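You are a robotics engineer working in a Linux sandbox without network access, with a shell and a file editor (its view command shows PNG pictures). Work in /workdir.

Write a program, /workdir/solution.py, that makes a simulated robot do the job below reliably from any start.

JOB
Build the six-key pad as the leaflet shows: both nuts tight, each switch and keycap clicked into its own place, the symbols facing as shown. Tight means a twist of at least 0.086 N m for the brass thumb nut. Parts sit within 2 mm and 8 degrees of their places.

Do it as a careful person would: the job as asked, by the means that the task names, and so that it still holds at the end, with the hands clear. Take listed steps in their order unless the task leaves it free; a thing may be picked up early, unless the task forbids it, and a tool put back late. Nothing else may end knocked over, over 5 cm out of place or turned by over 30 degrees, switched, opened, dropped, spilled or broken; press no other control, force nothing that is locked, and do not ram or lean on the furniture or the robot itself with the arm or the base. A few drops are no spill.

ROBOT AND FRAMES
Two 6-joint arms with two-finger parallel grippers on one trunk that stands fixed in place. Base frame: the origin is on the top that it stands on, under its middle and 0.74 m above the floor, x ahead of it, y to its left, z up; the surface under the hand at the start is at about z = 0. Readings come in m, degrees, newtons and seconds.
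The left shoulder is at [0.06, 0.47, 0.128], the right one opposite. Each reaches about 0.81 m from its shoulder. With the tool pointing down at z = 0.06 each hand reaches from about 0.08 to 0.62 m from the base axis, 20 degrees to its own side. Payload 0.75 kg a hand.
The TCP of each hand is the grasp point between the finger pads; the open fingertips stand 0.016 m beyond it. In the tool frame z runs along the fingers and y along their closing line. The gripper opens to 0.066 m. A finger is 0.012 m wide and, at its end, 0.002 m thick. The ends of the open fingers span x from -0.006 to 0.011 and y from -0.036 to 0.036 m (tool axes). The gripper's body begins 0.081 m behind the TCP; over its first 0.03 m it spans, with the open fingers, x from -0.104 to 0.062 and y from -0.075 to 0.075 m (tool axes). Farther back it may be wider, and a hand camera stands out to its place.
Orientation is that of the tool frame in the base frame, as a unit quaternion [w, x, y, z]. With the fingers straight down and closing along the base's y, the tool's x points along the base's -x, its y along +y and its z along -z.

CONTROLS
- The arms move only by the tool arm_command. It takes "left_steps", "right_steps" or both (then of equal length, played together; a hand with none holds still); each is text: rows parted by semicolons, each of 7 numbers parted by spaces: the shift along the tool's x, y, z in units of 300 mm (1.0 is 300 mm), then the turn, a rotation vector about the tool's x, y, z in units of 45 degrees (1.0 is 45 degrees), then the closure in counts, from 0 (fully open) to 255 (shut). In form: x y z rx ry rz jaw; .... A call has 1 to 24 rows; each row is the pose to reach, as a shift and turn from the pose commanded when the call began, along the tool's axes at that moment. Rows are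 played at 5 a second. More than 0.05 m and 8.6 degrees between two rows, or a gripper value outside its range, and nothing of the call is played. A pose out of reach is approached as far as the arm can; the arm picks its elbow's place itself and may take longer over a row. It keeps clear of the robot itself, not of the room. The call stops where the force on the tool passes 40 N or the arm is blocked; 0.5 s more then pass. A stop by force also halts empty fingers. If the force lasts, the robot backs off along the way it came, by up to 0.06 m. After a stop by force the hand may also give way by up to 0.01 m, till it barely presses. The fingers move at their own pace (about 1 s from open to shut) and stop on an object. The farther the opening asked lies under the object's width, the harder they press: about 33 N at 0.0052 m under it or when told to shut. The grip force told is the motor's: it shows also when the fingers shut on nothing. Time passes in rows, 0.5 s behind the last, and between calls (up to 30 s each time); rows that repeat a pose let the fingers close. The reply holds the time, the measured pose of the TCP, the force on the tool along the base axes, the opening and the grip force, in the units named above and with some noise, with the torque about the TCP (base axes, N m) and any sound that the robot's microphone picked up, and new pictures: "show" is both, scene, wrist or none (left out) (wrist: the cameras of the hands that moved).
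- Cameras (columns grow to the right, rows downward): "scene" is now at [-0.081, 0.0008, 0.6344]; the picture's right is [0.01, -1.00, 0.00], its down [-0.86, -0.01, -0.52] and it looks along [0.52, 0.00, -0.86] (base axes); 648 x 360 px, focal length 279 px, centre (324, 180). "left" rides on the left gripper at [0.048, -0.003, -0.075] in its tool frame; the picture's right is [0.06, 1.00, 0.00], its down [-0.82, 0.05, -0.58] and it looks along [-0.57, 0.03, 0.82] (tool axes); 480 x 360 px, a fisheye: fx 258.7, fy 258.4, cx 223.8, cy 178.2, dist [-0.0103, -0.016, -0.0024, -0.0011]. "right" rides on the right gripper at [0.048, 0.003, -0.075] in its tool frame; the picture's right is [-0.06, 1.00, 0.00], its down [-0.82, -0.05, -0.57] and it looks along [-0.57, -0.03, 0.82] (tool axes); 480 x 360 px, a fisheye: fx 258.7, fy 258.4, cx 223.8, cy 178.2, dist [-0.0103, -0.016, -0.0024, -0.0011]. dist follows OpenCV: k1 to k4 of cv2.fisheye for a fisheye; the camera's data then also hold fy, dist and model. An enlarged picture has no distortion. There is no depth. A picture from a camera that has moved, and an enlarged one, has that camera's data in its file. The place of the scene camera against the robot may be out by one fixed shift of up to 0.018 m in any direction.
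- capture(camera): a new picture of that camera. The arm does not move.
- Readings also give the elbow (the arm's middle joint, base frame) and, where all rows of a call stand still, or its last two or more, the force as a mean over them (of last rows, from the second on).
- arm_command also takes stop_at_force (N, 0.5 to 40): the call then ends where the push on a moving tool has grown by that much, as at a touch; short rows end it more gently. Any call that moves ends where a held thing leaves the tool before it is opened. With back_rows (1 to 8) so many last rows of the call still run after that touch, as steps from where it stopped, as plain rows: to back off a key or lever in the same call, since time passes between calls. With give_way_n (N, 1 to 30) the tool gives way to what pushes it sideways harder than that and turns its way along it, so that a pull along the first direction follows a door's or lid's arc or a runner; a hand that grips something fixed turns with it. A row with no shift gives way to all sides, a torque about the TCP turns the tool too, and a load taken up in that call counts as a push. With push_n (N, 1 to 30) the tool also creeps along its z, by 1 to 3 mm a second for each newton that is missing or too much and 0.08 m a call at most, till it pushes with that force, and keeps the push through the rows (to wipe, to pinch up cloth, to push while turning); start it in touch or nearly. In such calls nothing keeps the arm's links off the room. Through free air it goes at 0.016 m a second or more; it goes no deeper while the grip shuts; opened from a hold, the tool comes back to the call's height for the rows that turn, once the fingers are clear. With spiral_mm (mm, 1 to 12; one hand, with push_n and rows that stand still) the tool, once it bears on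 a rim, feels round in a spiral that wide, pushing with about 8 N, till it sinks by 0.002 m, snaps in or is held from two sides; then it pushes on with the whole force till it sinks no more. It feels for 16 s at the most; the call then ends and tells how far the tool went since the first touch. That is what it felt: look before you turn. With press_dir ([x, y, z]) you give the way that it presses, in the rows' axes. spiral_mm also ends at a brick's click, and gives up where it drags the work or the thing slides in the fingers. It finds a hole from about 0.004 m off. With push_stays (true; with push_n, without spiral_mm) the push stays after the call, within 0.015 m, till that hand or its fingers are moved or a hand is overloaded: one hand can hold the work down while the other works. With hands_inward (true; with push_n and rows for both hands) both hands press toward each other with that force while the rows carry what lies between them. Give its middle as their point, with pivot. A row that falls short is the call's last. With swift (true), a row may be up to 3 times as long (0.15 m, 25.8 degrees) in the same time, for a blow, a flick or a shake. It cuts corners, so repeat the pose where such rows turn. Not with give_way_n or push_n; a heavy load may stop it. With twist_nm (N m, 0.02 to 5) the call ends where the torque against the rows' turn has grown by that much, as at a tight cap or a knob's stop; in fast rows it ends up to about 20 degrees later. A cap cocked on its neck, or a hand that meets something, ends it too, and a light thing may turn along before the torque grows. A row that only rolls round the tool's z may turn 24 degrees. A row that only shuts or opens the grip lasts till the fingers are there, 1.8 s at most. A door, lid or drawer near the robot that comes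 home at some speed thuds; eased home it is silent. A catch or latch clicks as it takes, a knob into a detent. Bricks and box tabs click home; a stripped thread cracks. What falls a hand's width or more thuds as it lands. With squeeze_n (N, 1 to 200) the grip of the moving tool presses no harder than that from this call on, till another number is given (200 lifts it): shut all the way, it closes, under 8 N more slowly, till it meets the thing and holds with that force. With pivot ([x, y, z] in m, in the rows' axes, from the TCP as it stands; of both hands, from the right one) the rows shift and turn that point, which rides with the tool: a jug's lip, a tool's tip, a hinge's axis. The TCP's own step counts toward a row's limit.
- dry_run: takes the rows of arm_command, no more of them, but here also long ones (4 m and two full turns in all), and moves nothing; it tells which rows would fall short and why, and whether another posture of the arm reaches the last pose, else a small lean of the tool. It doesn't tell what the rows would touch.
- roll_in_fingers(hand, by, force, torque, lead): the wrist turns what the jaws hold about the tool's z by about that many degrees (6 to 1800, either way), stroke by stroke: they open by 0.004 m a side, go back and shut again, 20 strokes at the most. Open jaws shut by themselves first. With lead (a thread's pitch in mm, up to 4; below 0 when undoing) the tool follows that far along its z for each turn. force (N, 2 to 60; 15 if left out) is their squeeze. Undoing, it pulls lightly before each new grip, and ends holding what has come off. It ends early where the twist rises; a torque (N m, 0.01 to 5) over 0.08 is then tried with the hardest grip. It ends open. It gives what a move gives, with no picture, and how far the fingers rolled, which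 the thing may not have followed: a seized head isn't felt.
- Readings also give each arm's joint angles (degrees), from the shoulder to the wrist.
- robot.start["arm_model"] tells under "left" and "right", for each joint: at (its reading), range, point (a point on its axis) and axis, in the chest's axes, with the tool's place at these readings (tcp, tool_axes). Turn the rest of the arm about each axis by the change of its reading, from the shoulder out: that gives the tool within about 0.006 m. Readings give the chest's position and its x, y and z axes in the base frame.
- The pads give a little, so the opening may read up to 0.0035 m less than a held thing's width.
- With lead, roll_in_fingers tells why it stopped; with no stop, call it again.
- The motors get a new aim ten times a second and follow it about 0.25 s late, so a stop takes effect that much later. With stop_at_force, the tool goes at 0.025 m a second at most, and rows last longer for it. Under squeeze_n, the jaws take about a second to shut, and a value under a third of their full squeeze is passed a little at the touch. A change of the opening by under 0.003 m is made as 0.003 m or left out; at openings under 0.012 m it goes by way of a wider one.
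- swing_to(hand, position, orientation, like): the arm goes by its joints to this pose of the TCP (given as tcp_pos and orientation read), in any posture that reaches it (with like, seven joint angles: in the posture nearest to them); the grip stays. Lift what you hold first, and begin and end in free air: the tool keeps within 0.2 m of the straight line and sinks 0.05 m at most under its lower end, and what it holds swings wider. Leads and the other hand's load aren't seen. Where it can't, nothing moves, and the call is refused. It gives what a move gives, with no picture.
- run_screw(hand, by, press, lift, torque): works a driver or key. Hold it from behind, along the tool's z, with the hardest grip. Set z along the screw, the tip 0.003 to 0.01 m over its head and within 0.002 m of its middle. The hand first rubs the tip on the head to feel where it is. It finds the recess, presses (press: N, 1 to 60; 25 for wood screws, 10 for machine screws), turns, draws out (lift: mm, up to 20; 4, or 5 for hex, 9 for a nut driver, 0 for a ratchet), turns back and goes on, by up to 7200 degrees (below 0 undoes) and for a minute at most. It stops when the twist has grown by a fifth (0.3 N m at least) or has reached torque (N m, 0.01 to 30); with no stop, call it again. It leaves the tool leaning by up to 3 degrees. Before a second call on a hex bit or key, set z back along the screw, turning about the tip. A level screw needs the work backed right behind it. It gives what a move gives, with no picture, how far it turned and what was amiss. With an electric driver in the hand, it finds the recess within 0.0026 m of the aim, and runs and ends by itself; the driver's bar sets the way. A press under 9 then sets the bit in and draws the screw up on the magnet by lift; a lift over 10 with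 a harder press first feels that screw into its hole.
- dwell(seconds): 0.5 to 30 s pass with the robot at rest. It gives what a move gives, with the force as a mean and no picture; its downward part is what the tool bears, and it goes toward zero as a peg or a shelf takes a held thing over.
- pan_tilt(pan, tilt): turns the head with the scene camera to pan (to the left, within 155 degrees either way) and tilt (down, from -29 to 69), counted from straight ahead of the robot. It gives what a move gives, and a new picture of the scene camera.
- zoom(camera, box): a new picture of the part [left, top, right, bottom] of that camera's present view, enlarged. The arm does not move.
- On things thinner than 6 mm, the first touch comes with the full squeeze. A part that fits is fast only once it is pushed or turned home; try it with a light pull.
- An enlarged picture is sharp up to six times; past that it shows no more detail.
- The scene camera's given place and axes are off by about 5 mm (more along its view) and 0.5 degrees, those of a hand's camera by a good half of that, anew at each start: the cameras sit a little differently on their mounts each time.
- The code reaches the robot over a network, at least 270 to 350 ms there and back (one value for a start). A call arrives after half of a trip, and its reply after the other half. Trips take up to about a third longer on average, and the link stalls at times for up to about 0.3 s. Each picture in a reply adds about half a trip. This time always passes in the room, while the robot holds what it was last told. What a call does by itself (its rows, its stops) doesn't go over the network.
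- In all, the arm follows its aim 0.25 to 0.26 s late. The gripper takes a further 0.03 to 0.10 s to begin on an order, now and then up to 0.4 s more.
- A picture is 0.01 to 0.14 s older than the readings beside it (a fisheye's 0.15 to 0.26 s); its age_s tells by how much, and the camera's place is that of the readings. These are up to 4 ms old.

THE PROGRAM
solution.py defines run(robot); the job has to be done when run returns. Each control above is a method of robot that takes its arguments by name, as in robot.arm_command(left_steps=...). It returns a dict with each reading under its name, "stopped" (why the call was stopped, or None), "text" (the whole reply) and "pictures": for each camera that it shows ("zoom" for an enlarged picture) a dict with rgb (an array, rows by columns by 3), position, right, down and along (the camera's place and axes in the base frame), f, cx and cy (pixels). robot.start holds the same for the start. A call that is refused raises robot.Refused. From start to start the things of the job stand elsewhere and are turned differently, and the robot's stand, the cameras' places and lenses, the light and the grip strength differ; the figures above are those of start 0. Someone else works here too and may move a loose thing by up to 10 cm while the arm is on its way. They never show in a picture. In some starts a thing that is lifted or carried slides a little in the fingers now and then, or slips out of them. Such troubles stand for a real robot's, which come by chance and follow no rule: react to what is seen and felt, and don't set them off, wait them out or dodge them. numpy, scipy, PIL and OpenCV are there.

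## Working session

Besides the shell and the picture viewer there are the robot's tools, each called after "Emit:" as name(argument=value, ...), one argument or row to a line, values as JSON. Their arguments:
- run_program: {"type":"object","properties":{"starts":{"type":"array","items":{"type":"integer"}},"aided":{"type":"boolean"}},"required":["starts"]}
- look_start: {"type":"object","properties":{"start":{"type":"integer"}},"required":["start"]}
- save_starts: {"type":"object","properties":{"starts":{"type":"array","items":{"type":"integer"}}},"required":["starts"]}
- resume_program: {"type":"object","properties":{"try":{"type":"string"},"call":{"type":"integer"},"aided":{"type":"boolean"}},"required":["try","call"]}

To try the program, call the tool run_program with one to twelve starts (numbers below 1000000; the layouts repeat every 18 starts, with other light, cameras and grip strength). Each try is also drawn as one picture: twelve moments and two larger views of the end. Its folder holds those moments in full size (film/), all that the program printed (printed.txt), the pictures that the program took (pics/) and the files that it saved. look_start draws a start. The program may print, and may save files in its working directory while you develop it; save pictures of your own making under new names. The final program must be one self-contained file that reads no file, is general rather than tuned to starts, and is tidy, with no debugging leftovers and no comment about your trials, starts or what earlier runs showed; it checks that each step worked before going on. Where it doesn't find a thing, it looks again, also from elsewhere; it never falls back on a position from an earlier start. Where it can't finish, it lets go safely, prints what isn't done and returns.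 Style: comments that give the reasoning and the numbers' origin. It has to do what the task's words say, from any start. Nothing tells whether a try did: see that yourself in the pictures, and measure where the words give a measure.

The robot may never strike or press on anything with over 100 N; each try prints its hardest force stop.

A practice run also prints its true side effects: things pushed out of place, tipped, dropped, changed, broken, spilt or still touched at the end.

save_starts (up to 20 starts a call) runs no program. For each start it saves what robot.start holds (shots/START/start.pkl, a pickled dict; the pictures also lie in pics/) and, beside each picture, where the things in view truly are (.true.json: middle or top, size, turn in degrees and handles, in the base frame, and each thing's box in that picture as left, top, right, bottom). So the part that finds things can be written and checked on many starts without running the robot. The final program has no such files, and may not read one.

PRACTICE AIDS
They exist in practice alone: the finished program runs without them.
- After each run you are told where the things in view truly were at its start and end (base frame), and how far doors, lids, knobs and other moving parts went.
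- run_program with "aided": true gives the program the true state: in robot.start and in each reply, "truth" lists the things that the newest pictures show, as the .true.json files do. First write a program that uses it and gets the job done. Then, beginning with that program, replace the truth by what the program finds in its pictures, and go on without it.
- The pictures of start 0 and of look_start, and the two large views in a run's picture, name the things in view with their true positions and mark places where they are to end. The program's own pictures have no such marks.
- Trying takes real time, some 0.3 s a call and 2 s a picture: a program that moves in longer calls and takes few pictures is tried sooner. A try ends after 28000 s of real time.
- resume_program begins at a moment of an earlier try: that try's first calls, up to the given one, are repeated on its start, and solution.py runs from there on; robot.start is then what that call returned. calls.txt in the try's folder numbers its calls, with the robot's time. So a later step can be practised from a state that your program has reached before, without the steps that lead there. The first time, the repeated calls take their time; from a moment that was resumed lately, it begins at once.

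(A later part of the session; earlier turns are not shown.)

```bash
cd /workdir; cat src/g_hand.py
```

```text
from f_survey import *


# ---------------------------------------------------------------- one hand: moving, gripping, looking

FULL_GAP = 66.0                         # mm, at a closure of 0 counts
TIPS = shift(3.4 * MM, 0, 15.8 * MM)    # the fingers' ends, from the TCP
WRIST = 0.215                           # from the fingers' ends back to the wrist's middle
FINGER, GRIPPER = finger_body(), gripper_body()


class Hand:
    """An arm with its gripper and camera.

    The readings come from the motors and are off by millimetres and degrees, so two chains
    are kept: `told` is what the robot believes, `chain` is calibrated with the camera. Poses
    outside this class are the calibrated ones.
    """

    # How large each error tends to be: joint zeros (degrees), the arm's stand, the fingers.
    ERRORS = np.r_[0.8, 0.7, 0.7, 2.3, 1.0, 3.0, [2.5 * MM] * 3, [0.5 * DEG] * 3,
                   0.5 * MM, 0.5 * MM, 1.2 * MM, [0.3 * DEG] * 3]

    def __init__(self, robot, side, room):
        self.robot, self.side, self.room = robot, side, room
        self.told, self.chain = Chain(robot.start, side), Chain(robot.start, side)
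        self.shoulder = self.told.points[1]
        self.lens = Picture(robot.start["pictures"][side])
        self.camera = inverse(self.told.home @ TIPS) @ self.lens.pose
        self.chain.flange = TIPS
        self.opening = FULL_GAP
        self.held, self.grasp = None, None      # the part in the fingers, and its pose in the tool's frame
        self.heard, self.leads = "", None
        self.note(robot.start)
        self.order, self.adrift = reading(robot.start, side), True

    def set_errors(self, x):
        self.chain.offsets = x[:6]
        self.chain.mount = shift(*self.shoulder) @ from_vector(x[6:12]) @ shift(*-self.shoulder)
        self.chain.flange = TIPS @ from_vector(x[12:])

    def viewpoint(self, q):
        return self.chain.tool(q) @ self.camera

    @property
    def pose(self):
        return self.chain.tool(self.q)

    @property
    def spin(self):
        """The last joint's angle, counted the way that drives a nut down."""
        return self.q[5] * np.sign(self.told.axes[5] @ self.told.home[:3, 2])

    def note(self, reply):
        # The joints read to 0.04 degrees and the TCP to 0.1 mm, so the latter refines the former.
        angles = np.array(reply[self.side + "_joint angles"])[JOINTS]
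        T, J = self.told.jacobian(angles)
        miss = reply[self.side + "_tcp_pos"] - T[:3, 3]
        self.q = angles + J[:3].T @ np.linalg.solve(J[:3] @ J[:3].T + (0.1 * MM / 0.04) ** 2 * np.eye(3), miss)
        self.gap, self.moved = reply[self.side + "_finger_gap"] / MM, True
        return self.listen(reply)

    def listen(self, reply):
        self.heard += "".join(line for line in reply["text"].splitlines() if line.startswith("heard"))
        return reply

    # ---- what is within reach, and what is in the way

    def stretch(self, goal):
        return float(np.linalg.norm(apply(goal, (0, 0, -WRIST)) - self.shoulder))

    def headroom(self, q):
        return float(np.minimum(q - self.told.limits[:, 0], self.told.limits[:, 1] - q).min())

    def joints(self, goal):
        """Joint angles for a pose, with the elbow up and the wrist bent down, or None."""
        if self.stretch(goal) > 0.603:      # upper arm and forearm together are 0.606 m long
            return None
        toward = apply(goal, (0, 0, -WRIST)) - self.shoulder
        q = np.array([self.told.axes[0, 2] * bearing(toward), 20.0, 55, 0, 100, 0])
        home, _, axes = self.chain.frames(q)
        q[5] = to_vector(goal @ inverse(home))[3:] @ axes[5] / DEG
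        q = self.chain.solve(goal, q)
        if q is None:
            return None
        q = wrap(q)
        return q if self.headroom(q) > 3 and q[2] > 12 and q[4] > 15 else None

    def clearance(self, poses, gap, *but, load=None):
        """The least room that the gripper, and the points `load` in it, have at these poses.

        Places are less certain far from the fingertips, so the hull grows by 6 % of that distance.
        """
        finger = FINGER + (0, gap / 2 * MM, 0)
        points = np.r_[finger, finger * (1, -1, 1), GRIPPER, np.zeros((0, 3)) if load is None else load]
        radii = -0.06 * points[:, 2].clip(None, 0)
        points, radii = np.r_[points, [(0, 0, -z) for z in (0.15, 0.18, 0.21, 0.23)]], np.r_[radii, [0.05] * 4]
        placed = [apply(T, points) for T in poses]
        # The forearm runs from the wrist toward the elbow, roughly level.
        placed = [np.r_[p, p[-2] + np.outer((0.05, 0.1, 0.15, 0.2), unit((self.shoulder - p[-2]) * (1, 1, 0)))]
                  for p in placed]
        placed, radii = np.concatenate(placed), np.tile(np.r_[radii, [0.045] * 4], len(poses))
        return float((self.room.clearance(placed, *but, limit=0.09) - radii).min()), float((placed[:, 2] - radii).min())

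    # ---- moving

    def anchor(self):
        """Rows count from the last order, which a stop leaves unknown: gives a known one again."""
        if not self.adrift:
            return
        order = self.told.tool(self.q - self.told.slack(self.q)[0])
        x, y, z, w = Rotation.from_matrix(order[:3, :3]).as_quat()
        try:
            self.note(self.robot.swing_to(hand=self.side, position=order[:3, 3].tolist(), orientation=[w, x, y, z]))
        except self.robot.Refused:
            return
        self.order, self.adrift = order, False

    def play(self, poses, may_stop=False, **options):
        """Plays up to 24 poses, as the robot counts them, as rows."""
        closure = round(255 * (1 - self.opening / FULL_GAP))
        steps = [to_vector(inverse(self.order) @ T) / ((0.3,) * 3 + (45 * DEG,) * 3) for T in poses]
        rows = ";".join(" ".join(f"{v:.6f}" for v in step) + f" {closure}" for step in steps)
        reply = self.note(self.robot.arm_command(**{self.side + "_steps": rows}, **options))
        self.order, self.leads = poses[-1], None
        if reply["stopped"] or "push_n" in options:
            self.order, self.adrift = reading(reply, self.side), True
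        if reply["stopped"] and not may_stop:
            raise Trouble(reply["stopped"])
        return reply["stopped"]

    def send(self, orders, **options):
        """Plays joint orders as rows, each within a row's limits of 0.05 m and 8.6 degrees."""
        poses, last = [], self.order
        for goal in map(self.told.tool, orders):
            n = int(max(distance(last, goal) / 0.047, angle(last, goal) / 8.3)) + 1
            step = to_vector(inverse(last) @ goal)
            poses += [last @ from_vector(step * i / n) for i in range(1, n + 1)]
            last = goal
        for i in range(0, len(poses), 24):
            stopped = self.play(poses[i:i + 24], **options)
            if stopped:
                return stopped
        return None

    def follow(self, path, **options):
        """Leads the joints along a path, ordering ahead of it by their sag and friction."""
        orders, last = [], self.q
        for q in path:
            sag, friction = self.told.slack(q)
            orders.append(q - sag + friction * np.clip((q - last) / 0.1, -1, 1))
            last = q
        return self.send(orders, **options)

    def line(self, goal, step):
        """The joint path of a straight move, `step` metres a row."""
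        start = self.pose
        n = int(max(distance(start, goal) / step, angle(start, goal) / 6)) + 1
        twist, path = to_vector(inverse(start) @ goal), [self.q]
        for i in range(1, n + 1):
            q = self.chain.solve(start @ from_vector(twist * i / n), path[-1])
            if q is None or self.headroom(q) < 0:
                raise Trouble("a straight move leaves the arm's reach")
            path.append(q)
        return path[1:]

    def glide(self, goal, step=0.012, **options):
        return self.follow(self.line(goal, step), **options)

    def raised(self, q, height):
        """Joint angles with the fingertips lifted to a height, drawn inward where the reach asks for it."""
        T = self.chain.tool(q)
        if T[2, 3] >= height:
            return q
        inward = unit((self.shoulder - T[:3, 3]) * (1, 1, 0))
        for back in (0, 0.015, 0.04, -0.03):
            goal = shift(*inward * back + (0, 0, height - T[2, 3])) @ T
            lifted = self.chain.solve(goal, q) if self.stretch(goal) < 0.6 else None
            if lifted is not None and self.headroom(lifted) > 1 and lifted[4] > 10:
                return lifted
        return q - (0, (height - T[2, 3]) / 0.4 / DEG, 0, 0, 0, 0)

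    def routes(self, end):
        """Ways to the joint angles `end` as lists of corners, the shortest first."""
        if distance(self.pose, self.chain.tool(end)) < 0.05:
            yield [end]
        for height in (0.06, 0.085, 0.12):
            yield [self.raised(self.q, height), self.raised(end, height), end]
        # With the arm drawn in to 0.33 m, the gripper can turn clear of the mast and the leaflet.
        for height in (0.06, 0.1):
            start, stop = self.raised(self.q, height), self.raised(end, height)
            yield [start, np.array([start[0], -4, 92, 0, 92, start[5]]), np.array([stop[0], -4, 92, 0, 92, stop[5]]), stop, end]

    def travel(self, goal, margin=0.012):
        """Goes to a pose by the first way that keeps `margin` from all things, or the roomiest."""
        end = self.joints(goal)
        if end is None:
            raise Trouble("a pose is out of reach")
        load = None if self.held is None else apply(self.grasp, self.held.shape.samples(6 * MM))
        gap = max(self.gap, self.opening)

        def room(path):
            return min(self.clearance([self.chain.tool(q) for q in path], gap, self.held, load=load))

        enough, best = min(margin, room([self.q]), room([end])) - MM, (-1.0, None)
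        for corners in self.routes(end):
            path, fine = [], []
            for a, b in zip([self.q] + corners, corners):
                span = distance(self.chain.tool(a), self.chain.tool(b)) / 0.035
                n = int(max(span, angle(self.chain.tool(a), self.chain.tool(b)) / 8, np.abs(b - a).max() / 7)) + 1
                # The arm is two rows late, so a corner is held that long.
                path += list(np.linspace(a, b, n + 1)[1:]) + [b] * 2 * bool(np.abs(b - a).max() > 0.5)
                fine += list(np.linspace(a, b, 2 * n + 1)[1:])
            best = max(best, (room(fine), path), key=lambda way: way[0])
            if best[0] >= enough:
                break
        if best[0] < min(enough, 2 * MM) - MM:
            raise Trouble("there is no free way")
        self.anchor()
        self.follow(best[1])

    def lift(self, metres):
        self.follow(np.linspace(self.q, self.raised(self.q, self.pose[2, 3] + metres), 5)[1:])

    def park(self):
        """Beside the work, where the arm hides nothing from the scene camera."""
        goal = shift(0.3, 0.96 * self.shoulder[1], 0.19) @ DOWN
        if distance(self.pose, goal) > 0.03:
            self.travel(goal)

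    def creep(self, goal, points, rows=1):
        """A move of a few millimetres that brings the given points of the tool to their places.

        The wrist's two bending joints only move in jerks of about 1 mm, so they are left stuck. Each
        other joint is ordered ahead by the lead that it last needed to go that way.
        """
        T, origins, axes = self.chain.frames(self.q)
        at, joints = apply(T, points), np.arange(6)
        J = np.stack([np.cross(axis, at - origin).ravel() for origin, axis in zip(origins, axes)], 1) * DEG
        step = np.linalg.lstsq(J * (1, 1, 1, 0, 0, 1), (apply(goal, points) - at).ravel(), rcond=None)[0]
        moving, way = np.abs(step * J).max(0) > 0.08 * MM, (step > 0).astype(int)
        (sag, friction), aim, leads = self.told.slack(self.q), self.told.solve(self.order, self.q), self.leads
        if aim is None:
            raise Trouble("the arm is at the end of its reach")
        if leads is None:
            leads = np.array([np.minimum(aim - self.q, -sag - 0.7 * friction), np.maximum(aim - self.q, 0.7 * friction - sag)])
        orders = [np.where(moving, self.q + step * min(row / rows, 1) + leads[way, joints], aim) for row in range(1, rows + 3)]
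        self.send(orders)
        # A joint that is held up by something is not to push ever harder.
        leads[way[moving], moving] = np.clip(orders[-1] - self.q, -sag - 2.5 * friction, 2.5 * friction - sag)[moving]
        self.leads, self.moved = leads, False

    def settle(self, goal, across, upright, points=Piece.marks, tries=8):
        """Corrects the pose till the given points of the tool are within these distances of their places."""
        self.anchor()
        if distance(self.pose, goal) > 5 * MM or angle(self.pose, goal) > 1.2:
            self.glide(shift(z=MM) @ goal, 3 * MM)
        self.rest()
        for _ in range(tries):
            miss = apply(goal, points) - apply(self.pose, points)
            if np.linalg.norm(miss[:, :2], axis=1).max() < across and abs(miss[:, 2].mean()) < upright:
                return
            self.creep(goal, points)

    def press(self, goal, *newtons, **options):
        """Bears straight down at `goal` with each force for a row.

        The soft joints are springs: each is ordered ahead by what its share of the force bends it.
        An order that simply lies deeper would also shove sideways, by half as much.
        """
        q = self.chain.solve(goal, self.q)
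        if q is None:
            raise Trouble("a pose is out of reach")
        sag, friction = self.told.slack(q)
        levers = -self.chain.jacobian(q)[1][2] / DEG * (0, 1, 1, 0, 0, 0)
        return self.send([q - sag + (friction * np.sign(levers) + GIVE * levers * force) * (force > 0)
                          for force in newtons], **options)

    def hold(self, rows=1, **options):
        """Repeats the last order, as while the fingers move."""
        return self.play([self.order] * rows, **options)

    def roll(self, degrees, step=23.0, **options):
        """Turns the wrist's last joint alone, so that the rest of the arm stays put."""
        n = int(abs(degrees) / step) + 1
        # A row's turn is told from the call's start, so a call keeps under half a turn.
        for rows in np.array_split(np.arange(n), max(n // 24, abs(degrees) // 170) + 1):
            stopped = self.play([self.order @ turn("z", degrees / n * (i + 1)) for i in range(len(rows))], **options)
            if stopped:
                return stopped
        return None

    def open(self, gap):
        self.opening, self.held = min(gap, FULL_GAP), None
        self.hold(may_stop=True)

    def grip(self, newtons):
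        self.opening = 0.0
        self.hold(squeeze_n=newtons)

    # ---- looking

    def rest(self):
        """Lets the arm come to a stand: it creeps on for a moment after a move."""
        if self.moved:
            self.note(self.robot.dwell(seconds=0.5))
        self.moved = False

    def look(self, points, margin):
        """An enlarged picture of the points and `margin` around them (sharp up to six times: 80 pixels)."""
        self.rest()
        viewpoint = self.viewpoint(self.q)
        seen = apply(inverse(viewpoint), points)
        pixels, size = self.lens.pixels(seen), np.array([self.lens.width, self.lens.height])
        low, high = pixels.min(0).clip(0, size), pixels.max(0).clip(0, size)
        half = np.clip((high - low).max() / 2 + margin * self.lens.focal[0] / np.linalg.norm(seen.mean(0)), 40, 150)
        middle = np.clip((low + high) / 2, half + 1, size - half - 1)
        reply = self.listen(self.robot.zoom(camera=self.side, box=np.r_[middle - half, middle + half].tolist()))
        picture = Picture(reply["pictures"]["zoom"])
        picture.pose = viewpoint
        return picture

    def screen(self, point, radius, *but):
        """What may hide something within `radius` of a point: the fingers, their load and other things."""
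        screen = self.room.screen(point, radius, self.held, *but).add(finger_screen(self.gap), self.pose, edges=False)
        if self.held is not None and self.held not in but:
            screen.add(self.held.shape, self.pose @ self.grasp, edges=False)
        return screen

    def find_fingers(self):
        """The camera sits about 3 mm off its given place; the fingers' outline shows where."""
        guesses = [shift(*self.camera[:3, 2] * depth * MM) for depth in range(-8, 9, 2)]
        for gap in (FULL_GAP, 45, 25):
            self.open(gap)
            fingers = finger_shape(self.gap)
            picture = self.look(apply(self.pose, fingers.edges[:, :3]), 0.02)
            picture.pose = self.camera
            fit = search(picture, fingers, guesses, 10 * MM, 0.6 * MM, lambda _, T: near(3 * MM, 0.3)(np.eye(4), T))
            if fit.share > 0.75:
                self.camera = inverse(fit.pose) @ self.camera
                return
        raise Trouble(f"the {self.side} camera does not show the fingers")
```

```bash
cd /workdir; cat src/h_plan.py src/i_sight.py
```

```text
from g_hand import *


# ---------------------------------------------------------------- choosing grasps and places

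BACK = 0.03             # the hand comes in along its fingers from this far
UPRIGHT = 45            # a part that tilts less than this can be taken as it is to be seated


class Grasp:
    """A way for a hand to hold a part: the tool's pose in the part's frame, and widths in mm."""

    def __init__(self, hand, purpose, tool, width, opening, cost):
        self.hand, self.purpose, self.tool = hand, purpose, tool
        self.width, self.opening, self.cost = width, opening, cost


def next_rest(part, tilted):
    """The pose, one step nearer to upright, to lay a piece down in."""
    return max((rest for rest in part.rests if rest < tilted - 20), default=0.0)


def board_holds(board, T):
    for (x, y, yaw, width), (i, z), lean in product(board.places, enumerate(board.depths), (0, 12, -12, 24, -24)):
        place = shift(x * MM, y * MM) @ turn("z", yaw)
        # Where a board leans across the jaws, the hand goes along with only two thirds of that.
        slope = np.arcsin((T @ place)[2, 1]) / DEG
        for roll, flip in product((0,) if abs(slope) < 10 else (0, -slope / 3), (0, 180)):
            depth = z + 2 * abs(np.sin(lean * DEG)) - width / 2 * abs(np.tan(roll * DEG))
            yield ((x / 35) ** 2 + (y / 20) ** 2 + (lean / 12) ** 2 + i * 0.7 + abs(roll) / 4, width,
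                   place @ shift(z=depth * MM) @ turn("x", roll) @ turn("y", lean) @ turn("z", flip) @ DOWN)


def piece_holds(piece, T, purpose):
    """To "seat" a piece, the fingers lie along its axis. To "move" it, they come from above.

    To "roll" it over, they lean toward its top, so that leaning the other way stands it up.
    """
    round_ = isinstance(piece, Nut)
    first = bearing(T[2, :2]) if round_ and tilt(T) > UPRIGHT else 0
    for yaw in first + np.arange(0, 360, 30 if round_ and abs(T[2, 2]) > 0.7 else 90):
        facing = turn("z", yaw)
        up = (T @ facing)[2, :3]
        if abs(up[1]) > 0.35:
            continue
        tilted = np.arctan2(-up[0], up[2]) / DEG
        level = facing @ shift(*piece.middle) @ turn("y", -tilted)
        if purpose == "seat":
            # A nut sits on the axis of the wrist's roll, and the others in the middle of the pads.
            aside, leans = (-TIPS[0, 3], (0,)) if round_ else (0, (0, 10, -10, 20, -20))
            for lean in leans:
                tips = shift(aside, 0, piece.tips + 5 * MM * abs(np.sin(lean * DEG)))
                yield (lean / 8) ** 2, piece.width, facing @ tips @ turn("y", lean) @ DOWN
        elif purpose == "roll":
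            for lean in np.copysign((42, 37, 32), tilted):
                # The camera's side of the gripper can go lower than the bracket's.
                after = lean - tilted + np.copysign(next_rest(piece, abs(tilted)), tilted)
                yield ((lean + after + 12) / 12) ** 2, piece.width, level @ turn("y", lean) @ DOWN @ shift(z=2 * MM)
        else:
            for lean in (0, 12, -12, 24, -24, 36, -36):
                yield (lean / 20) ** 2, piece.width, level @ turn("y", lean) @ DOWN @ shift(z=2 * MM)
                if isinstance(piece, Switch) and 80 < abs(tilted) < 120:
                    # Close by a wall, it can still be had between its stem and its pin, 18.7 mm apart.
                    yield 6 + (lean / 20) ** 2, 18.7, (shift(z=0.9 * MM) @ level @ turn("z", 90) @ turn("y", lean)
                                                       @ DOWN @ shift(z=4.5 * MM))


def holds(part, T, purpose):
    """Ways to hold a part at pose T, the simplest first: a cost, the width and the tool's pose in its frame."""
    found = board_holds(part, T) if isinstance(part, Board) else piece_holds(part, T, purpose)
    return sorted(found, key=lambda hold: hold[0])


def strain(hand, goal, gap, part, way=None):
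    """How awkward a tool pose is: about 0 for an easy one, and infinite where it can't be had.

    The hand comes along its fingers, or straight down by `way` metres.
    """
    before = goal @ shift(z=-BACK) if way is None else shift(z=way) @ goal
    if max(hand.stretch(goal), hand.stretch(before)) > 0.602:
        return np.inf
    room, height = hand.clearance([goal, pose(goal[:3, :3], (goal[:3, 3] + before[:3, 3]) / 2), before], gap, part)
    if room < 0.4 * MM or height < -0.3 * MM:
        return np.inf
    q = hand.joints(goal)
    if q is None or hand.joints(before) is None:
        return np.inf
    excess = np.array([(hand.stretch(goal) - 0.53) / 0.028, (40 - q[4]) / 10, abs(q[3]) / 70, abs(q[5]) / 250,
                       (10 - hand.headroom(q)) / 4, (4 * MM - room) / (1.8 * MM), (0.6 * MM - height) / MM])
    return float((excess.clip(0) ** 2).sum())


def release_height(part, tool, width):
    """Fingertips that reach far under a board have to let it go higher up on the studs."""
    if not isinstance(part, Board):
        return 0.0
    return max(0.0, (part.depths[0] - 1) * MM - apply(tool, rect(11, width, 0) * MM)[:, 2].min())


def choose_seat(hand, part, tool, width):
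    """The strain at the least awkward of a part's like-looking seats, and that seat in the pad's frame."""
    best, height = (np.inf, None), release_height(part, tool, width)
    if height > part.landing:
        return best
    for yaw in np.linspace(0, 360, min(part.turns, 12), endpoint=False):
        seat = part.seat @ turn("z", yaw)
        # On switches and caps the jaws close across the row, where there is room.
        if isinstance(part, (Board, Nut)) or abs((seat @ tool)[1, 1]) > 0.7:
            cost = strain(hand, shift(z=height) @ hand.room.base.pose @ seat @ tool, width + 8, part, part.entry + 0.012)
            best = min(best, (cost, seat), key=lambda found: found[0])
    return best


def best_grasp(hands, part, T, purpose, limit=np.inf):
    """The least costly grasp of a part at pose T, or None."""
    low = apply(T, part.shape.corners)[:, 2].min()
    if low < 1.5 * MM:      # it lies on the table, whatever the cameras make of its height
        T = shift(z=-low) @ T
    best = None
    for cost, width, tool in holds(part, T, purpose):
        for hand in hands:
            for spare in (12, 8, 5):        # mm by which the jaws open wider than the part
                total = cost + (12 - spare) / 5
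                if total >= limit:
                    break
                total += strain(hand, T @ tool, width + spare, part)
                if total < limit and purpose == "seat":
                    total += choose_seat(hand, part, tool, width)[0]
                if total < limit:
                    best, limit = Grasp(hand, purpose, tool, width, width + spare, total), total
    return best


def seating_costs(hands, part):
    """For each hand, the least that seating a part costs it, however well the part lies."""
    return {hand: min(cost + choose_seat(hand, part, tool, width)[0]
                      for cost, width, tool in holds(part, np.eye(4), "seat")[:24]) for hand in hands}


def next_grasp(hands, part, T, limit=np.inf):
    """The grasp that takes a part at pose T a step on toward its seat, or None."""
    return best_grasp(hands, part, T, "seat" if tilt(T) < UPRIGHT else "roll", limit)


def choose_grasp(hands, part):
    """Takes a part a step on if that is easy enough, and else moves it to a better place first."""
    least = min(seating_costs(hands, part).values())
    if least == np.inf:
        raise Trouble("neither hand can reach its seat")
    onward = next_grasp(hands, part, part.pose)
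    # What it is worth to save a move, in units of strain; a thin board is hard to get up again.
    worth = (10 if isinstance(part, Board) else 4) + least * (tilt(part.pose) < UPRIGHT)
    limit = np.inf if onward is None else onward.cost - worth
    return best_grasp(hands, part, part.pose, "move", limit) or onward


def free_spots(hand, taker, part):
    """Bare places on the table that both hands reach, the best first."""
    xs, ys = np.meshgrid(np.arange(0.06, 0.47, 0.01), np.arange(-0.3, 0.301, 0.01))
    points = np.c_[xs.ravel(), ys.ravel(), np.full(xs.size, 2 * MM)]
    room = hand.room.clearance(points, part, limit=0.06)
    costs = ((0.06 - room) / 0.02) ** 2 + np.linalg.norm(points - hand.pose[:3, 3], axis=1) / 0.25
    for arm in (hand, taker):
        reach = np.linalg.norm(points - arm.shoulder, axis=1)
        costs += ((reach - 0.53).clip(0) / 0.028) ** 2 + ((0.36 - reach).clip(0) / 0.05) ** 2
    costs[room < 0.02] = np.inf
    while costs.min() < 30:
        best = points[costs.argmin()]
        yield best
        costs[np.linalg.norm(points - best, axis=1) < 0.025] = np.inf


def choose_spot(hands, hand, rest):
    """A pose on the table, tilted by `rest`, for the part in the hand, from which the next step is easy."""
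    part, tool = hand.held, inverse(hand.grasp)
    seating = seating_costs(hands, part)
    taker = min(hands, key=lambda other: seating[other] - (other is hand))
    # Of the sides that it can lie on, the one that leaves the hand most nearly upright.
    first = -bearing(tool[:2, 1]) if isinstance(part, Nut) else 0
    laid = min((part.lying(0, 0, 0, rest) @ turn("z", first + yaw) for yaw in range(0, 360, 90)),
               key=lambda T: (T @ tool)[2, 2])
    # Fingertips that reach under the part touch the table first.
    laid = shift(z=max(0, -apply(laid @ tool, rect(11, hand.gap + 14, 0) * MM)[:, 2].min())) @ laid
    best, limit, outline = None, np.inf, part.shape.samples(8 * MM)
    for tried, spot in enumerate(islice(free_spots(hand, taker, part), 40)):
        for yaw in range(0, 360, 15 if isinstance(part, Board) else 30):
            T = shift(*spot[:2]) @ turn("z", yaw) @ laid
            room = hand.room.clearance(apply(T, outline), part).min()
            cost = tried * 0.2 + (max(0, 0.014 - room) / 0.005) ** 2 if room > 4 * MM else np.inf
            if cost < limit:
                cost += strain(hand, T @ tool, hand.gap + 10, part, 0.02)
            if cost < limit:
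                onward = next_grasp([taker], part, T, min(limit - cost, 15 + seating[taker]))
                cost += 50 if onward is None else onward.cost
            if cost < limit:
                best, limit = T, cost
        if limit < tried * 0.5 + 1 + seating[taker] * (rest < UPRIGHT):
            break
    if best is None:
        raise Trouble("there is no place to put it down")
    return best
from h_plan import *


# ---------------------------------------------------------------- looking closely with a hand's camera

# Shares of a model's edges that a picture confirms: right fits have 0.7 to 1, wrong ones up to 0.5.
GOOD, FAIR = 0.68, 0.52


def vantages(hand, point, turns, aims, margin):
    """For each turn of the hand (yaw, pitch, roll), a free pose from which its camera sees a point.

    Each aim is a distance, and how far ahead of the fingers' direction the point lies (as a sine).
    """
    for yaw, pitch, roll in turns:
        R = turn("z", bearing(point - hand.shoulder) + yaw) @ DOWN @ turn("y", pitch) @ turn("x", roll)
        for span, ahead in aims:
            goal = shift(*point - apply(R, hand.camera[:3, 3] + span * unit(np.array([-ahead, 0, 0.9])))) @ R
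            if hand.joints(goal) is not None and min(hand.clearance([goal], FULL_GAP)) > margin:
                yield goal
                break


def sight_landmark(hand, sightings):
    """Looks at the bare base from all round, and calibrates the arm by what it sees."""
    base, own = hand.room.base, 0
    turns = ((0, 0, 0), (-45, 10, -15), (-100, -10, 15), (-150, 0, 0), (0, -15, 0), (45, -15, 15), (100, 10, -15),
             (150, 0, 10), (20, 20, 0), (-20, 20, 20))
    aims = ((0.18, 0.42), (0.22, 0.42), (0.26, 0.3), (0.26, 0.6), (0.3, 0.8))
    for goal in vantages(hand, apply(base.pose, (0, 0, DECK_Z * MM)), turns, aims, 0.025):
        hand.travel(goal, 0.025)
        picture = hand.look(apply(base.pose, base.shape.corners), 0.03 if own < 3 else 0.015)
        # At first the hand may be off by 12 degrees and some centimetres.
        yaws, heights, reach = (range(-12, 13, 3), (-0.015, 0, 0.015), 0.04) if own < 3 else ((-3, 0, 3), (0,), 0.015)
        guesses = [shift(z=z) @ swivel(base.pose, yaw) for yaw in yaws for z in heights]
        fit = search_closely(picture, base.shape, guesses, reach, 2.5 * MM, near(0.03, 10),
                             hand.screen(base.pose[:3, 3], 0.1, base), 5)
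        if fit.share > FAIR:
            own += 1
            sightings.append(Sighting(hand, hand.q, base, picture, fit))
            calibrate(sightings)
        if own == 8:
            break
    if own < 2:
        raise Trouble(f"the {hand.side} camera does not find the base")


def best_fit(picture, shape, stages, screen):
    """Searches in stages, each of guesses, reach and prior, till a fit is good. None if none is fair."""
    best = None
    for guesses, reach, prior in stages:
        fit = search_closely(picture, shape, guesses, reach, max(0.7 * MM, shape.radius / 80), prior, screen)
        best = fit if best is None or fit.share > best.share + 0.03 else best
        if best.share > GOOD:
            break
    return best if best.share > FAIR else None


def read_symbol(picture, part, T, screen):
    """Of the poses that only a symbol tells from T, the one that the picture shows."""
    fits = [refine(picture, part.shape, facing, partial(near(0.3 * MM, 1), facing), (4, 2), screen)
            for facing in part.facings(T)]
    return max(fits, key=lambda fit: fit.share).pose if len(fits) > 1 else T


def sight_loose(hand, part, reach):
    """Finds a part that lies within `reach` of where it was, though maybe on another side."""
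    T = part.pose
    picture = hand.look(apply(T, part.shape.corners), reach + 2 * MM)
    screen = hand.screen(T[:3, 3], part.shape.radius, part)
    if isinstance(part, Board):
        stages = [([shift(z=z * MM) @ swivel(T, yaw) @ turn("x", roll) for z in (-4, 0, 4) for yaw in yaws for roll in rolls],
                   reach, near(5 * MM, 5)) for yaws, rolls in (((-2, 0, 2), (0,)), (range(-8, 9, 2), (-12, 0, 12)))]
    else:
        middle, level = apply(T, part.middle), apply(T, part.shape.corners)[:, 2].min()
        stages = [([swivel(T, yaw) for yaw in (-10, 0, 10)], reach, resting(1.5 * MM, 2)),
                  (part.guesses(middle, level, part.rests), reach + 4 * MM, resting(2 * MM, 3)),
                  (part.guesses(middle, level, range(0, 180, 15)), reach + 4 * MM, near(6 * MM, 15))]
    fit = best_fit(picture, part.blank, stages, screen)
    if fit is None:
        raise Trouble("it is not where it was last seen")
    part.pose = part.like(read_symbol(picture, part, fit.pose, screen), T)


def sight_held(hand):
    """Finds how the held part sits in the fingers; it can slide, and turn about the closing line."""
    part, T = hand.held, hand.pose @ hand.grasp
    picture = hand.look(apply(T, part.shape.corners), 6 * MM)
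    step = 3 if isinstance(part, Board) else 10

    def turned(steps):
        return [hand.pose @ shift(z=-2 * MM) @ turn("y", step * i) @ shift(z=2 * MM) @ hand.grasp for i in steps]

    stages = [(turned((-1, 0, 1)), 3 * MM, near(3 * MM, 8)), (turned(range(-9, 10)), 8 * MM, near(5 * MM, 12))]
    fit = best_fit(picture, part.blank, stages, hand.screen(T[:3, 3], part.shape.radius, part))
    if fit is None:
        raise Trouble("it does not show between the fingers")
    hand.grasp = inverse(hand.pose) @ part.like(fit.pose, T) if isinstance(part, Nut) else inverse(hand.pose) @ fit.pose
    part.pose = hand.pose @ hand.grasp


def sight_pad(hand, part):
    """The pad's pose as it shows around a part's seat; the base slides at a touch."""
    room, plated = hand.room, hand.room.parts[1].mounted
    seat = room.base.pose @ part.seat
    picture = hand.look(apply(seat, part.shape.corners), 35 * MM)
    screen = hand.screen(seat[:3, 3], part.shape.radius + 0.04, room.base, *(p for p in room.parts if p.mounted))
    # The reach stays under half of the keys' pitch, since they all look alike.
    stages = [([swivel(seat, yaw) @ inverse(part.seat) for yaw in yaws], reach, resting(MM, 0.3))
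              for yaws, reach in (((0,), 3 * MM), (range(-15, 16, 3), 9 * MM))]
    fit = best_fit(picture, room.pad(base=not plated), stages, screen)
    if fit is None:
        raise Trouble("the pad is not where it was last seen")
    if plated and isinstance(part, Nut):        # its stud belongs to the base
        play = near(np.array([0.6, 0.6, 0.05]) * MM, (0.03, 0.03, 0.4))
        fit = refine(picture, room.pad(keys=False), fit.pose, partial(play, fit.pose), (6, 4, 3, 2), screen)
    room.base.pose = flat(fit.pose)
    return fit.pose


def sight_both(hand):
    """Finds the held part and the pad from one place, so that the camera's errors cancel."""
    sight_held(hand)
    return sight_pad(hand, hand.held)


def sight_seated(hand, part):
    """Finds a part on or just over its seat, and returns the pad's pose as seen from the same place."""
    part.mounted, part.pose = False, hand.room.base.pose @ part.seat
    pad = sight_pad(hand, part)
    guesses = [shift(z=z) @ pad @ part.seat for z in np.linspace(0, part.entry, 3)]
    picture = hand.look(apply(guesses[1], part.shape.corners), 8 * MM)
    screen = hand.screen(part.pose[:3, 3], part.shape.radius, part)
    fit = best_fit(picture, part.blank, [(guesses[:1], 2 * MM, near(2 * MM, 3)), (guesses, 5 * MM, near(4 * MM, 8))], screen)
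    if fit is None:
        raise Trouble("it does not show at its seat")
    part.pose = read_symbol(picture, part, fit.pose, screen)
    return pad
```

```bash
cd /workdir; cat src/j_skills.py src/k_job.py
```

```text
from i_sight import *


# ---------------------------------------------------------------- taking, laying down and mounting parts

TWIST = 0.12            # N m: well over the 0.086 asked for, and under the 0.22 at which the pads slip
NUT_GAP = 26.0          # mm: the open jaws pass round a nut with 4 mm to spare


def pinch(grasp, part):
    """From BACK over a part: looks once more from close by, goes round it and shuts the jaws."""
    hand = grasp.hand
    hand.glide(part.pose @ grasp.tool @ shift(z=-0.014))
    sight_loose(hand, part, 4 * MM)
    goal = part.pose @ grasp.tool
    hand.glide(goal @ shift(z=-2 * MM), 5 * MM)
    hand.settle(goal, 0.6 * MM, 0.5 * MM)
    if distance(hand.pose, goal) > 2.5 * MM:
        raise Trouble("the fingers do not get round it")
    close_on(hand, part, inverse(grasp.tool), grasp.width)


def close_on(hand, part, grasp, width):
    hand.grip(part.squeeze)
    if not width - 4 < hand.gap < width + 2.5:      # the pads give by up to 3.5 mm
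        raise Trouble(f"the jaws shut to {hand.gap:.1f} mm")
    hand.held, hand.grasp = part, grasp


def let_go(hand, gap):
    """Eases off any push, and opens."""
    hand.held.pose = hand.pose @ hand.grasp
    hand.glide(hand.pose)
    hand.open(gap)


def put_down(hand, T):
    """Lays the held part down at pose T, from 0.6 mm over the table."""
    part = hand.held
    hand.travel(shift(z=0.02) @ T @ inverse(hand.grasp))
    with suppress(Trouble):     # unseen, it is taken to sit as it did
        sight_held(hand)
    goal = shift(z=0.6 * MM) @ T @ inverse(hand.grasp)
    hand.glide(shift(z=2.5 * MM) @ goal, 5 * MM)
    hand.settle(goal, 3 * MM, 0.6 * MM, apply(hand.grasp, Piece.marks), tries=3)
    part.pose = shift(*apply(hand.pose, hand.grasp[:3, 3])[:2] - T[:2, 3]) @ T
    hand.open(hand.gap + 10)
    hand.glide(hand.pose @ shift(z=-BACK))


def free_roll(hand, nut, goal):
    """The widest range of the hand's spin at a pose in which its bracket meets nothing."""
    q, sense = hand.joints(goal), np.sign(hand.told.axes[5] @ hand.told.home[:3, 2])
    widest = run = []
    for spin in range(-165, 166, 10) if q is not None else ():
        free = hand.clearance([hand.chain.tool(np.r_[q[:5], spin * sense])], NUT_GAP, nut)[0] > 1.5 * MM
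        run = run + [spin] if free else []
        widest = max(widest, run, key=len)
    if len(widest) < 8:
        raise Trouble("there is no room to turn it")
    return widest[0], widest[-1], q[5] * sense


def insert(hand, seat):
    """Brings the held part over a seat (in the pad's frame), and lowers it till it has gone in."""
    part, pad = hand.held, hand.room.base.pose

    def over(height):
        return shift(z=height) @ pad @ seat @ inverse(hand.grasp)

    if isinstance(part, Nut):       # the first stroke is to be a whole one
        first, _, spin = free_roll(hand, part, over(0))
        seat = seat @ turn("z", spin - first)
    hand.travel(over(part.entry + 0.012))
    pad = sight_both(hand)
    for _ in range(5):
        hand.anchor()
        hand.glide(over(part.entry + 4 * MM), 4 * MM)
        pad = sight_both(hand)
        marks = apply(hand.grasp, part.marks)
        hand.settle(over(part.entry + 1.2 * MM), 0.35 * MM, 0.6 * MM, marks, tries=12)
        hand.creep(over(part.landing), marks, rows=4)
        if isinstance(part, Switch):
            # Its hole leaves 0.15 mm a side, which is finer than the arm: it feels its way in.
            hand.hold(2, may_stop=True, push_n=18, spiral_mm=2)
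        elif isinstance(part, Piece):
            hand.press(over(part.landing), 3, 6, 6)
        pad = sight_both(hand)
        if clicked(hand) or part.sits(part.pose, pad, part.caught):
            return pad
    raise Trouble("it does not go in")


def clicked(hand):
    return "snap" in hand.heard or "click" in hand.heard


def lower_board(hand, pad):
    board = hand.held
    height = release_height(board, inverse(hand.grasp), hand.gap) + 0.5 * MM
    hand.glide(shift(z=height - board.standing(board.pose, pad)[1]) @ hand.pose, 2 * MM)


def click_home(hand):
    """Presses harder and harder till it clicks; the robot itself stops at 40 N."""
    here = hand.pose
    for force in (10, 14, 18, 22, 26, 30, 34, 38, 42):
        if clicked(hand) or hand.press(here, force - 2, force, force, may_stop=True):
            break
    return clicked(hand)


def stroke(hand, degrees, step):
    """Turns the held nut by up to so many degrees; tells whether the twist ended that."""
    # Pressed down, the base stays put; left free, it turns along at about 0.08 N m.
    hand.press(hand.pose, 6, 12, 12)
    for _ in range(int(np.ceil(degrees / 110))):
        stopped = hand.roll(degrees / np.ceil(degrees / 110), step, twist_nm=TWIST, may_stop=True)
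        if stopped and "torque" not in stopped:
            raise Trouble(stopped)
        if stopped:
            return True
    return False


def tighten(hand, pad):
    """Runs the held nut down, some seven turns, till two strokes in a row end on the twist."""
    nut = hand.held
    first, last, _ = free_roll(hand, nut, hand.pose)
    met = False
    for _ in range(30):
        height, begun = nut.standing(nut.pose, pad)[1], hand.spin
        # A stop comes a quarter of a second late, so the last turns are slow ones.
        was, met = met, stroke(hand, last - begun, 5 if height < 2 * MM else 15)
        if was and met and hand.spin - begun < 60 and height < nut.home:
            return
        let_go(hand, NUT_GAP)
        hand.anchor()
        hand.roll(first - hand.spin)
        pad = sight_seated(hand, nut)
        if not nut.sits(nut.pose, pad, nut.caught):
            raise Trouble("it has come off its stud")
        nut.pose = shift(*nut.pose[:3, 3]) @ turn("z", bearing(-hand.pose[:3, 0]))
        tool = shift(-TIPS[0, 3], 0, nut.tips) @ DOWN
        hand.settle(nut.pose @ tool, 0.6 * MM, MM)
        close_on(hand, nut, inverse(tool), nut.width)
    raise Trouble("it does not get tight")


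def fasten(hand, pad):
    """Drives home the held part that has gone in, and lets it go."""
    part = hand.held
    if isinstance(part, Board):
        lower_board(hand, pad)
    elif isinstance(part, Nut):
        tighten(hand, pad)
        part.fast = True
    else:
        part.fast = click_home(hand)
    let_go(hand, hand.gap + 9)
    hand.lift(0.025)


def is_home(part, pad):
    """A board only has to lie in its place; a piece has to be fast there, too."""
    if isinstance(part, Board):
        return part.sits(part.pose, pad, part.home)
    return part.fast and distance(part.pose, pad @ part.seat) < 2.5 * MM
from j_skills import *


# ---------------------------------------------------------------- the job

TRIES = 7       # so often a part may go wrong before the job is given up
LEANS = [(yaw, pitch, 0) for pitch in (-15, 0, 20) for yaw in (0, -40, 40, -90, 90, -140, 140)]


class Job:
    def __init__(self, robot):
        self.robot, self.room, self.head = robot, Room(robot.start), Head(robot)
        self.hands = [Hand(robot, side, self.room) for side in ("left", "right")]
        self.lay = 0.0      # the tilt at which the part in hand lay

    def park(self, but=None):
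        for hand in self.hands:
            if hand is not but:
                hand.park()

    def go(self, hand, goal, opening):
        """Only one hand is over the work at a time."""
        self.park(but=hand)
        hand.opening = opening
        hand.travel(goal)

    def go_and_see(self, point, span):
        """Takes the nearer hand to where its camera sees a point from `span` away, or a little farther."""
        for hand in sorted(self.hands, key=lambda hand: np.linalg.norm(hand.shoulder - point)):
            for goal in vantages(hand, point, LEANS, ((span, 0.65), (span + 0.04, 0.65)), 0.012):
                self.go(hand, goal, FULL_GAP)
                return hand
        raise Trouble("no hand gets to see the place")

    # ---- finding things

    def prepare(self):
        """Calibrates the cameras and arms on the base, and finds all things."""
        for pan, tilt_down in ((0, 62), (8, 58), (-8, 58)):
            try:
                self.robot.pan_tilt(pan=pan, tilt=tilt_down)
                self.park()
                sightings = find_landmarks(self.head.view(), self.room, self.head)
                for hand in self.hands:
                    hand.find_fingers()
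                    sight_landmark(hand, sightings)
                    hand.park()
                landmark = self.room.base.pose
                self.survey(tumbled=False)
                base = self.room.base.pose
                if base is None or distance(base, landmark) > 2 * MM or angle(base, landmark) > 1:
                    raise Trouble("the base was moved while the arms were calibrated on it")
                self.room.base.pose = landmark
                return
            except Trouble as trouble:
                print(f"Looking again: {trouble}.")
                for part in self.room.parts:
                    part.pose = None
        raise Trouble("the cameras do not show the work")

    def survey(self, tumbled=True):
        """With the arms out of the way, checks where everything is."""
        self.park()
        room, view = self.room, self.head.view()
        find_leaflet(view, room)
        for thing in room.things(room.robot, room.leaflet):
            if not thing.mounted:
                thing.pose = find_again(view, room, thing)
        find_missing(view, room, tumbled)

    def hunt(self, thing):
        """Looks for a missing thing with the scene camera, and then all over the table with the hands'."""
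        self.survey()
        places = [(x, y * side, 0) for side in (1, -1) for x, y in
                  ((0.2, 0.08), (0.38, 0.08), (0.38, 0.26), (0.5, 0.3), (0.38, 0.44), (0.2, 0.26), (0.03, 0.26), (0.03, 0.09))]
        for place in np.array(places):
            if thing.pose is not None:
                return
            with suppress(Trouble):
                hand = self.go_and_see(place, 0.24)
                view = top_view(hand.look([place], 0.15))
                fingers = Thing("fingers", finger_screen(hand.gap))
                fingers.pose = hand.pose
                view.blind = cover(view, [fingers], 4)
                find_missing(view, self.room, tumbled=True)
        if thing.pose is None:
            raise Trouble(f"no camera shows the {thing.name}")

    # ---- building

    def approach(self, part):
        """Chooses a grasp and brings its hand over the part; the close look may change the choice."""
        there = None
        for _ in range(3):
            grasp = choose_grasp(self.hands, part)
            if grasp is None and there is not None:
                break
            if grasp is None:       # the scene camera's millimetres may be all that is missing
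                there = self.go_and_see(part.pose[:3, 3], 0.15)
            else:
                goal = part.pose @ grasp.tool @ shift(z=-BACK)
                if there is grasp.hand and distance(there.pose, goal) < 0.018 and angle(there.pose, goal) < 15:
                    there.opening = grasp.opening
                    return grasp
                there = grasp.hand
                self.go(there, goal, grasp.opening)
            sight_loose(there, part, 0.01)
        if grasp is None:
            raise Trouble("neither hand can get at it")
        return grasp

    def lay_down(self, hand, roll=False):
        """Puts the held part on the table, as it lay before or rolled one step nearer to upright."""
        part, tilted = hand.held, self.lay
        rest = next_rest(part, tilted) if roll else min(part.rests, key=lambda rest: abs(rest - tilted))
        put_down(hand, choose_spot(self.hands, hand, rest))

    def advance(self, part):
        """Takes a part one step on: to a better place, nearer to upright, or home."""
        for thing in (self.room.base, part):
            if thing.pose is None:
                self.hunt(thing)
        grasp, pad = self.approach(part), self.room.base.pose
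        hand, begun = grasp.hand, False
        hand.heard, self.lay = "", tilt(part.pose)
        if distance(part.pose, pad @ part.seat) < part.entry + 4 * MM:      # left there by an earlier try
            pad = sight_pad(hand, part)
            part.mounted = is_home(part, pad)
            if part.mounted:
                return
            begun = isinstance(part, Piece) and grasp.purpose == "seat" and part.sits(part.pose, pad, part.caught)
        part.fast = False
        pinch(grasp, part)
        if not begun:
            hand.lift(0.025)
            sight_held(hand)
            seat = choose_seat(hand, part, inverse(hand.grasp), hand.gap)[1] if grasp.purpose == "seat" else None
            if seat is None:
                return self.lay_down(hand, grasp.purpose == "roll")
            pad = insert(hand, seat)
        fasten(hand, pad)
        part.mounted = is_home(part, sight_seated(hand, part))
        if not part.mounted:
            raise Trouble("it is not home")

    def free_hands(self):
        """After a mishap: lays down what a hand still holds, and backs the fingers out."""
        for hand in self.hands:
            part = hand.held
            if part is not None and hand.gap > 8:
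                part.pose = hand.pose @ hand.grasp
                # What is on its stud or has clicked in would take the pad along.
                if not (isinstance(part, Piece) and distance(part.pose, self.room.base.pose @ part.seat) < part.caught + MM):
                    with suppress(Trouble):
                        hand.lift(0.025)
                        self.lay_down(hand)
                if hand.held is not None:
                    with suppress(Trouble):
                        hand.glide(shift(z=-hand.pose[2, 3]) @ hand.pose, 5 * MM, stop_at_force=8, may_stop=True)
            if hand.pose[2, 3] < 0.06 or hand.held is not None:
                hand.open(hand.gap + 8)
                with suppress(Trouble):
                    hand.lift(0.03)

    def look_over(self):
        """Checks each nut and the top of each key; one that has left its place is to be fitted again."""
        parts = self.room.parts
        shown = [part for part, above in zip(parts[2:], [None] * 2 + parts[10:] + [None] * 6)
                 if part.mounted and not (above and above.mounted)]
        if shown:
            hand = self.go_and_see(apply(self.room.base.pose, (0, 0, 0.03)), 0.15)
        for part in shown:
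            with suppress(Trouble):
                part.mounted = is_home(part, sight_seated(hand, part))

    def build(self):
        """Fits the parts in the leaflet's order, till a look over the whole pad finds all of them home."""
        parts, mishaps, steps = self.room.parts, Counter(), Counter()
        while not all(part.mounted for part in parts):
            part = next(part for part in parts if not part.mounted)
            steps[part] += 1
            if mishaps[part] >= TRIES or steps[part] > 3 * TRIES:
                raise Trouble(f"the {part.name} cannot be fitted")
            try:
                self.advance(part)
                if all(part.mounted for part in parts):
                    self.look_over()
            except (Trouble, self.robot.Refused) as trouble:
                print(f"The {part.name}: {trouble}.")
                mishaps[part] += 1
                self.free_hands()
                with suppress(Trouble):
                    self.survey()


def run(robot):
    job = Job(robot)
    try:
        job.prepare()
        job.build()
    except (Trouble, robot.Refused) as trouble:
        print(f"Giving up: {trouble}.")
    job.free_hands()
    with suppress(Trouble):
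        job.park()
    undone = [part.name for part in job.room.parts if not part.mounted]
    print("Not fitted: " + ", ".join(undone) + "." if undone else "The pad is built.")
```

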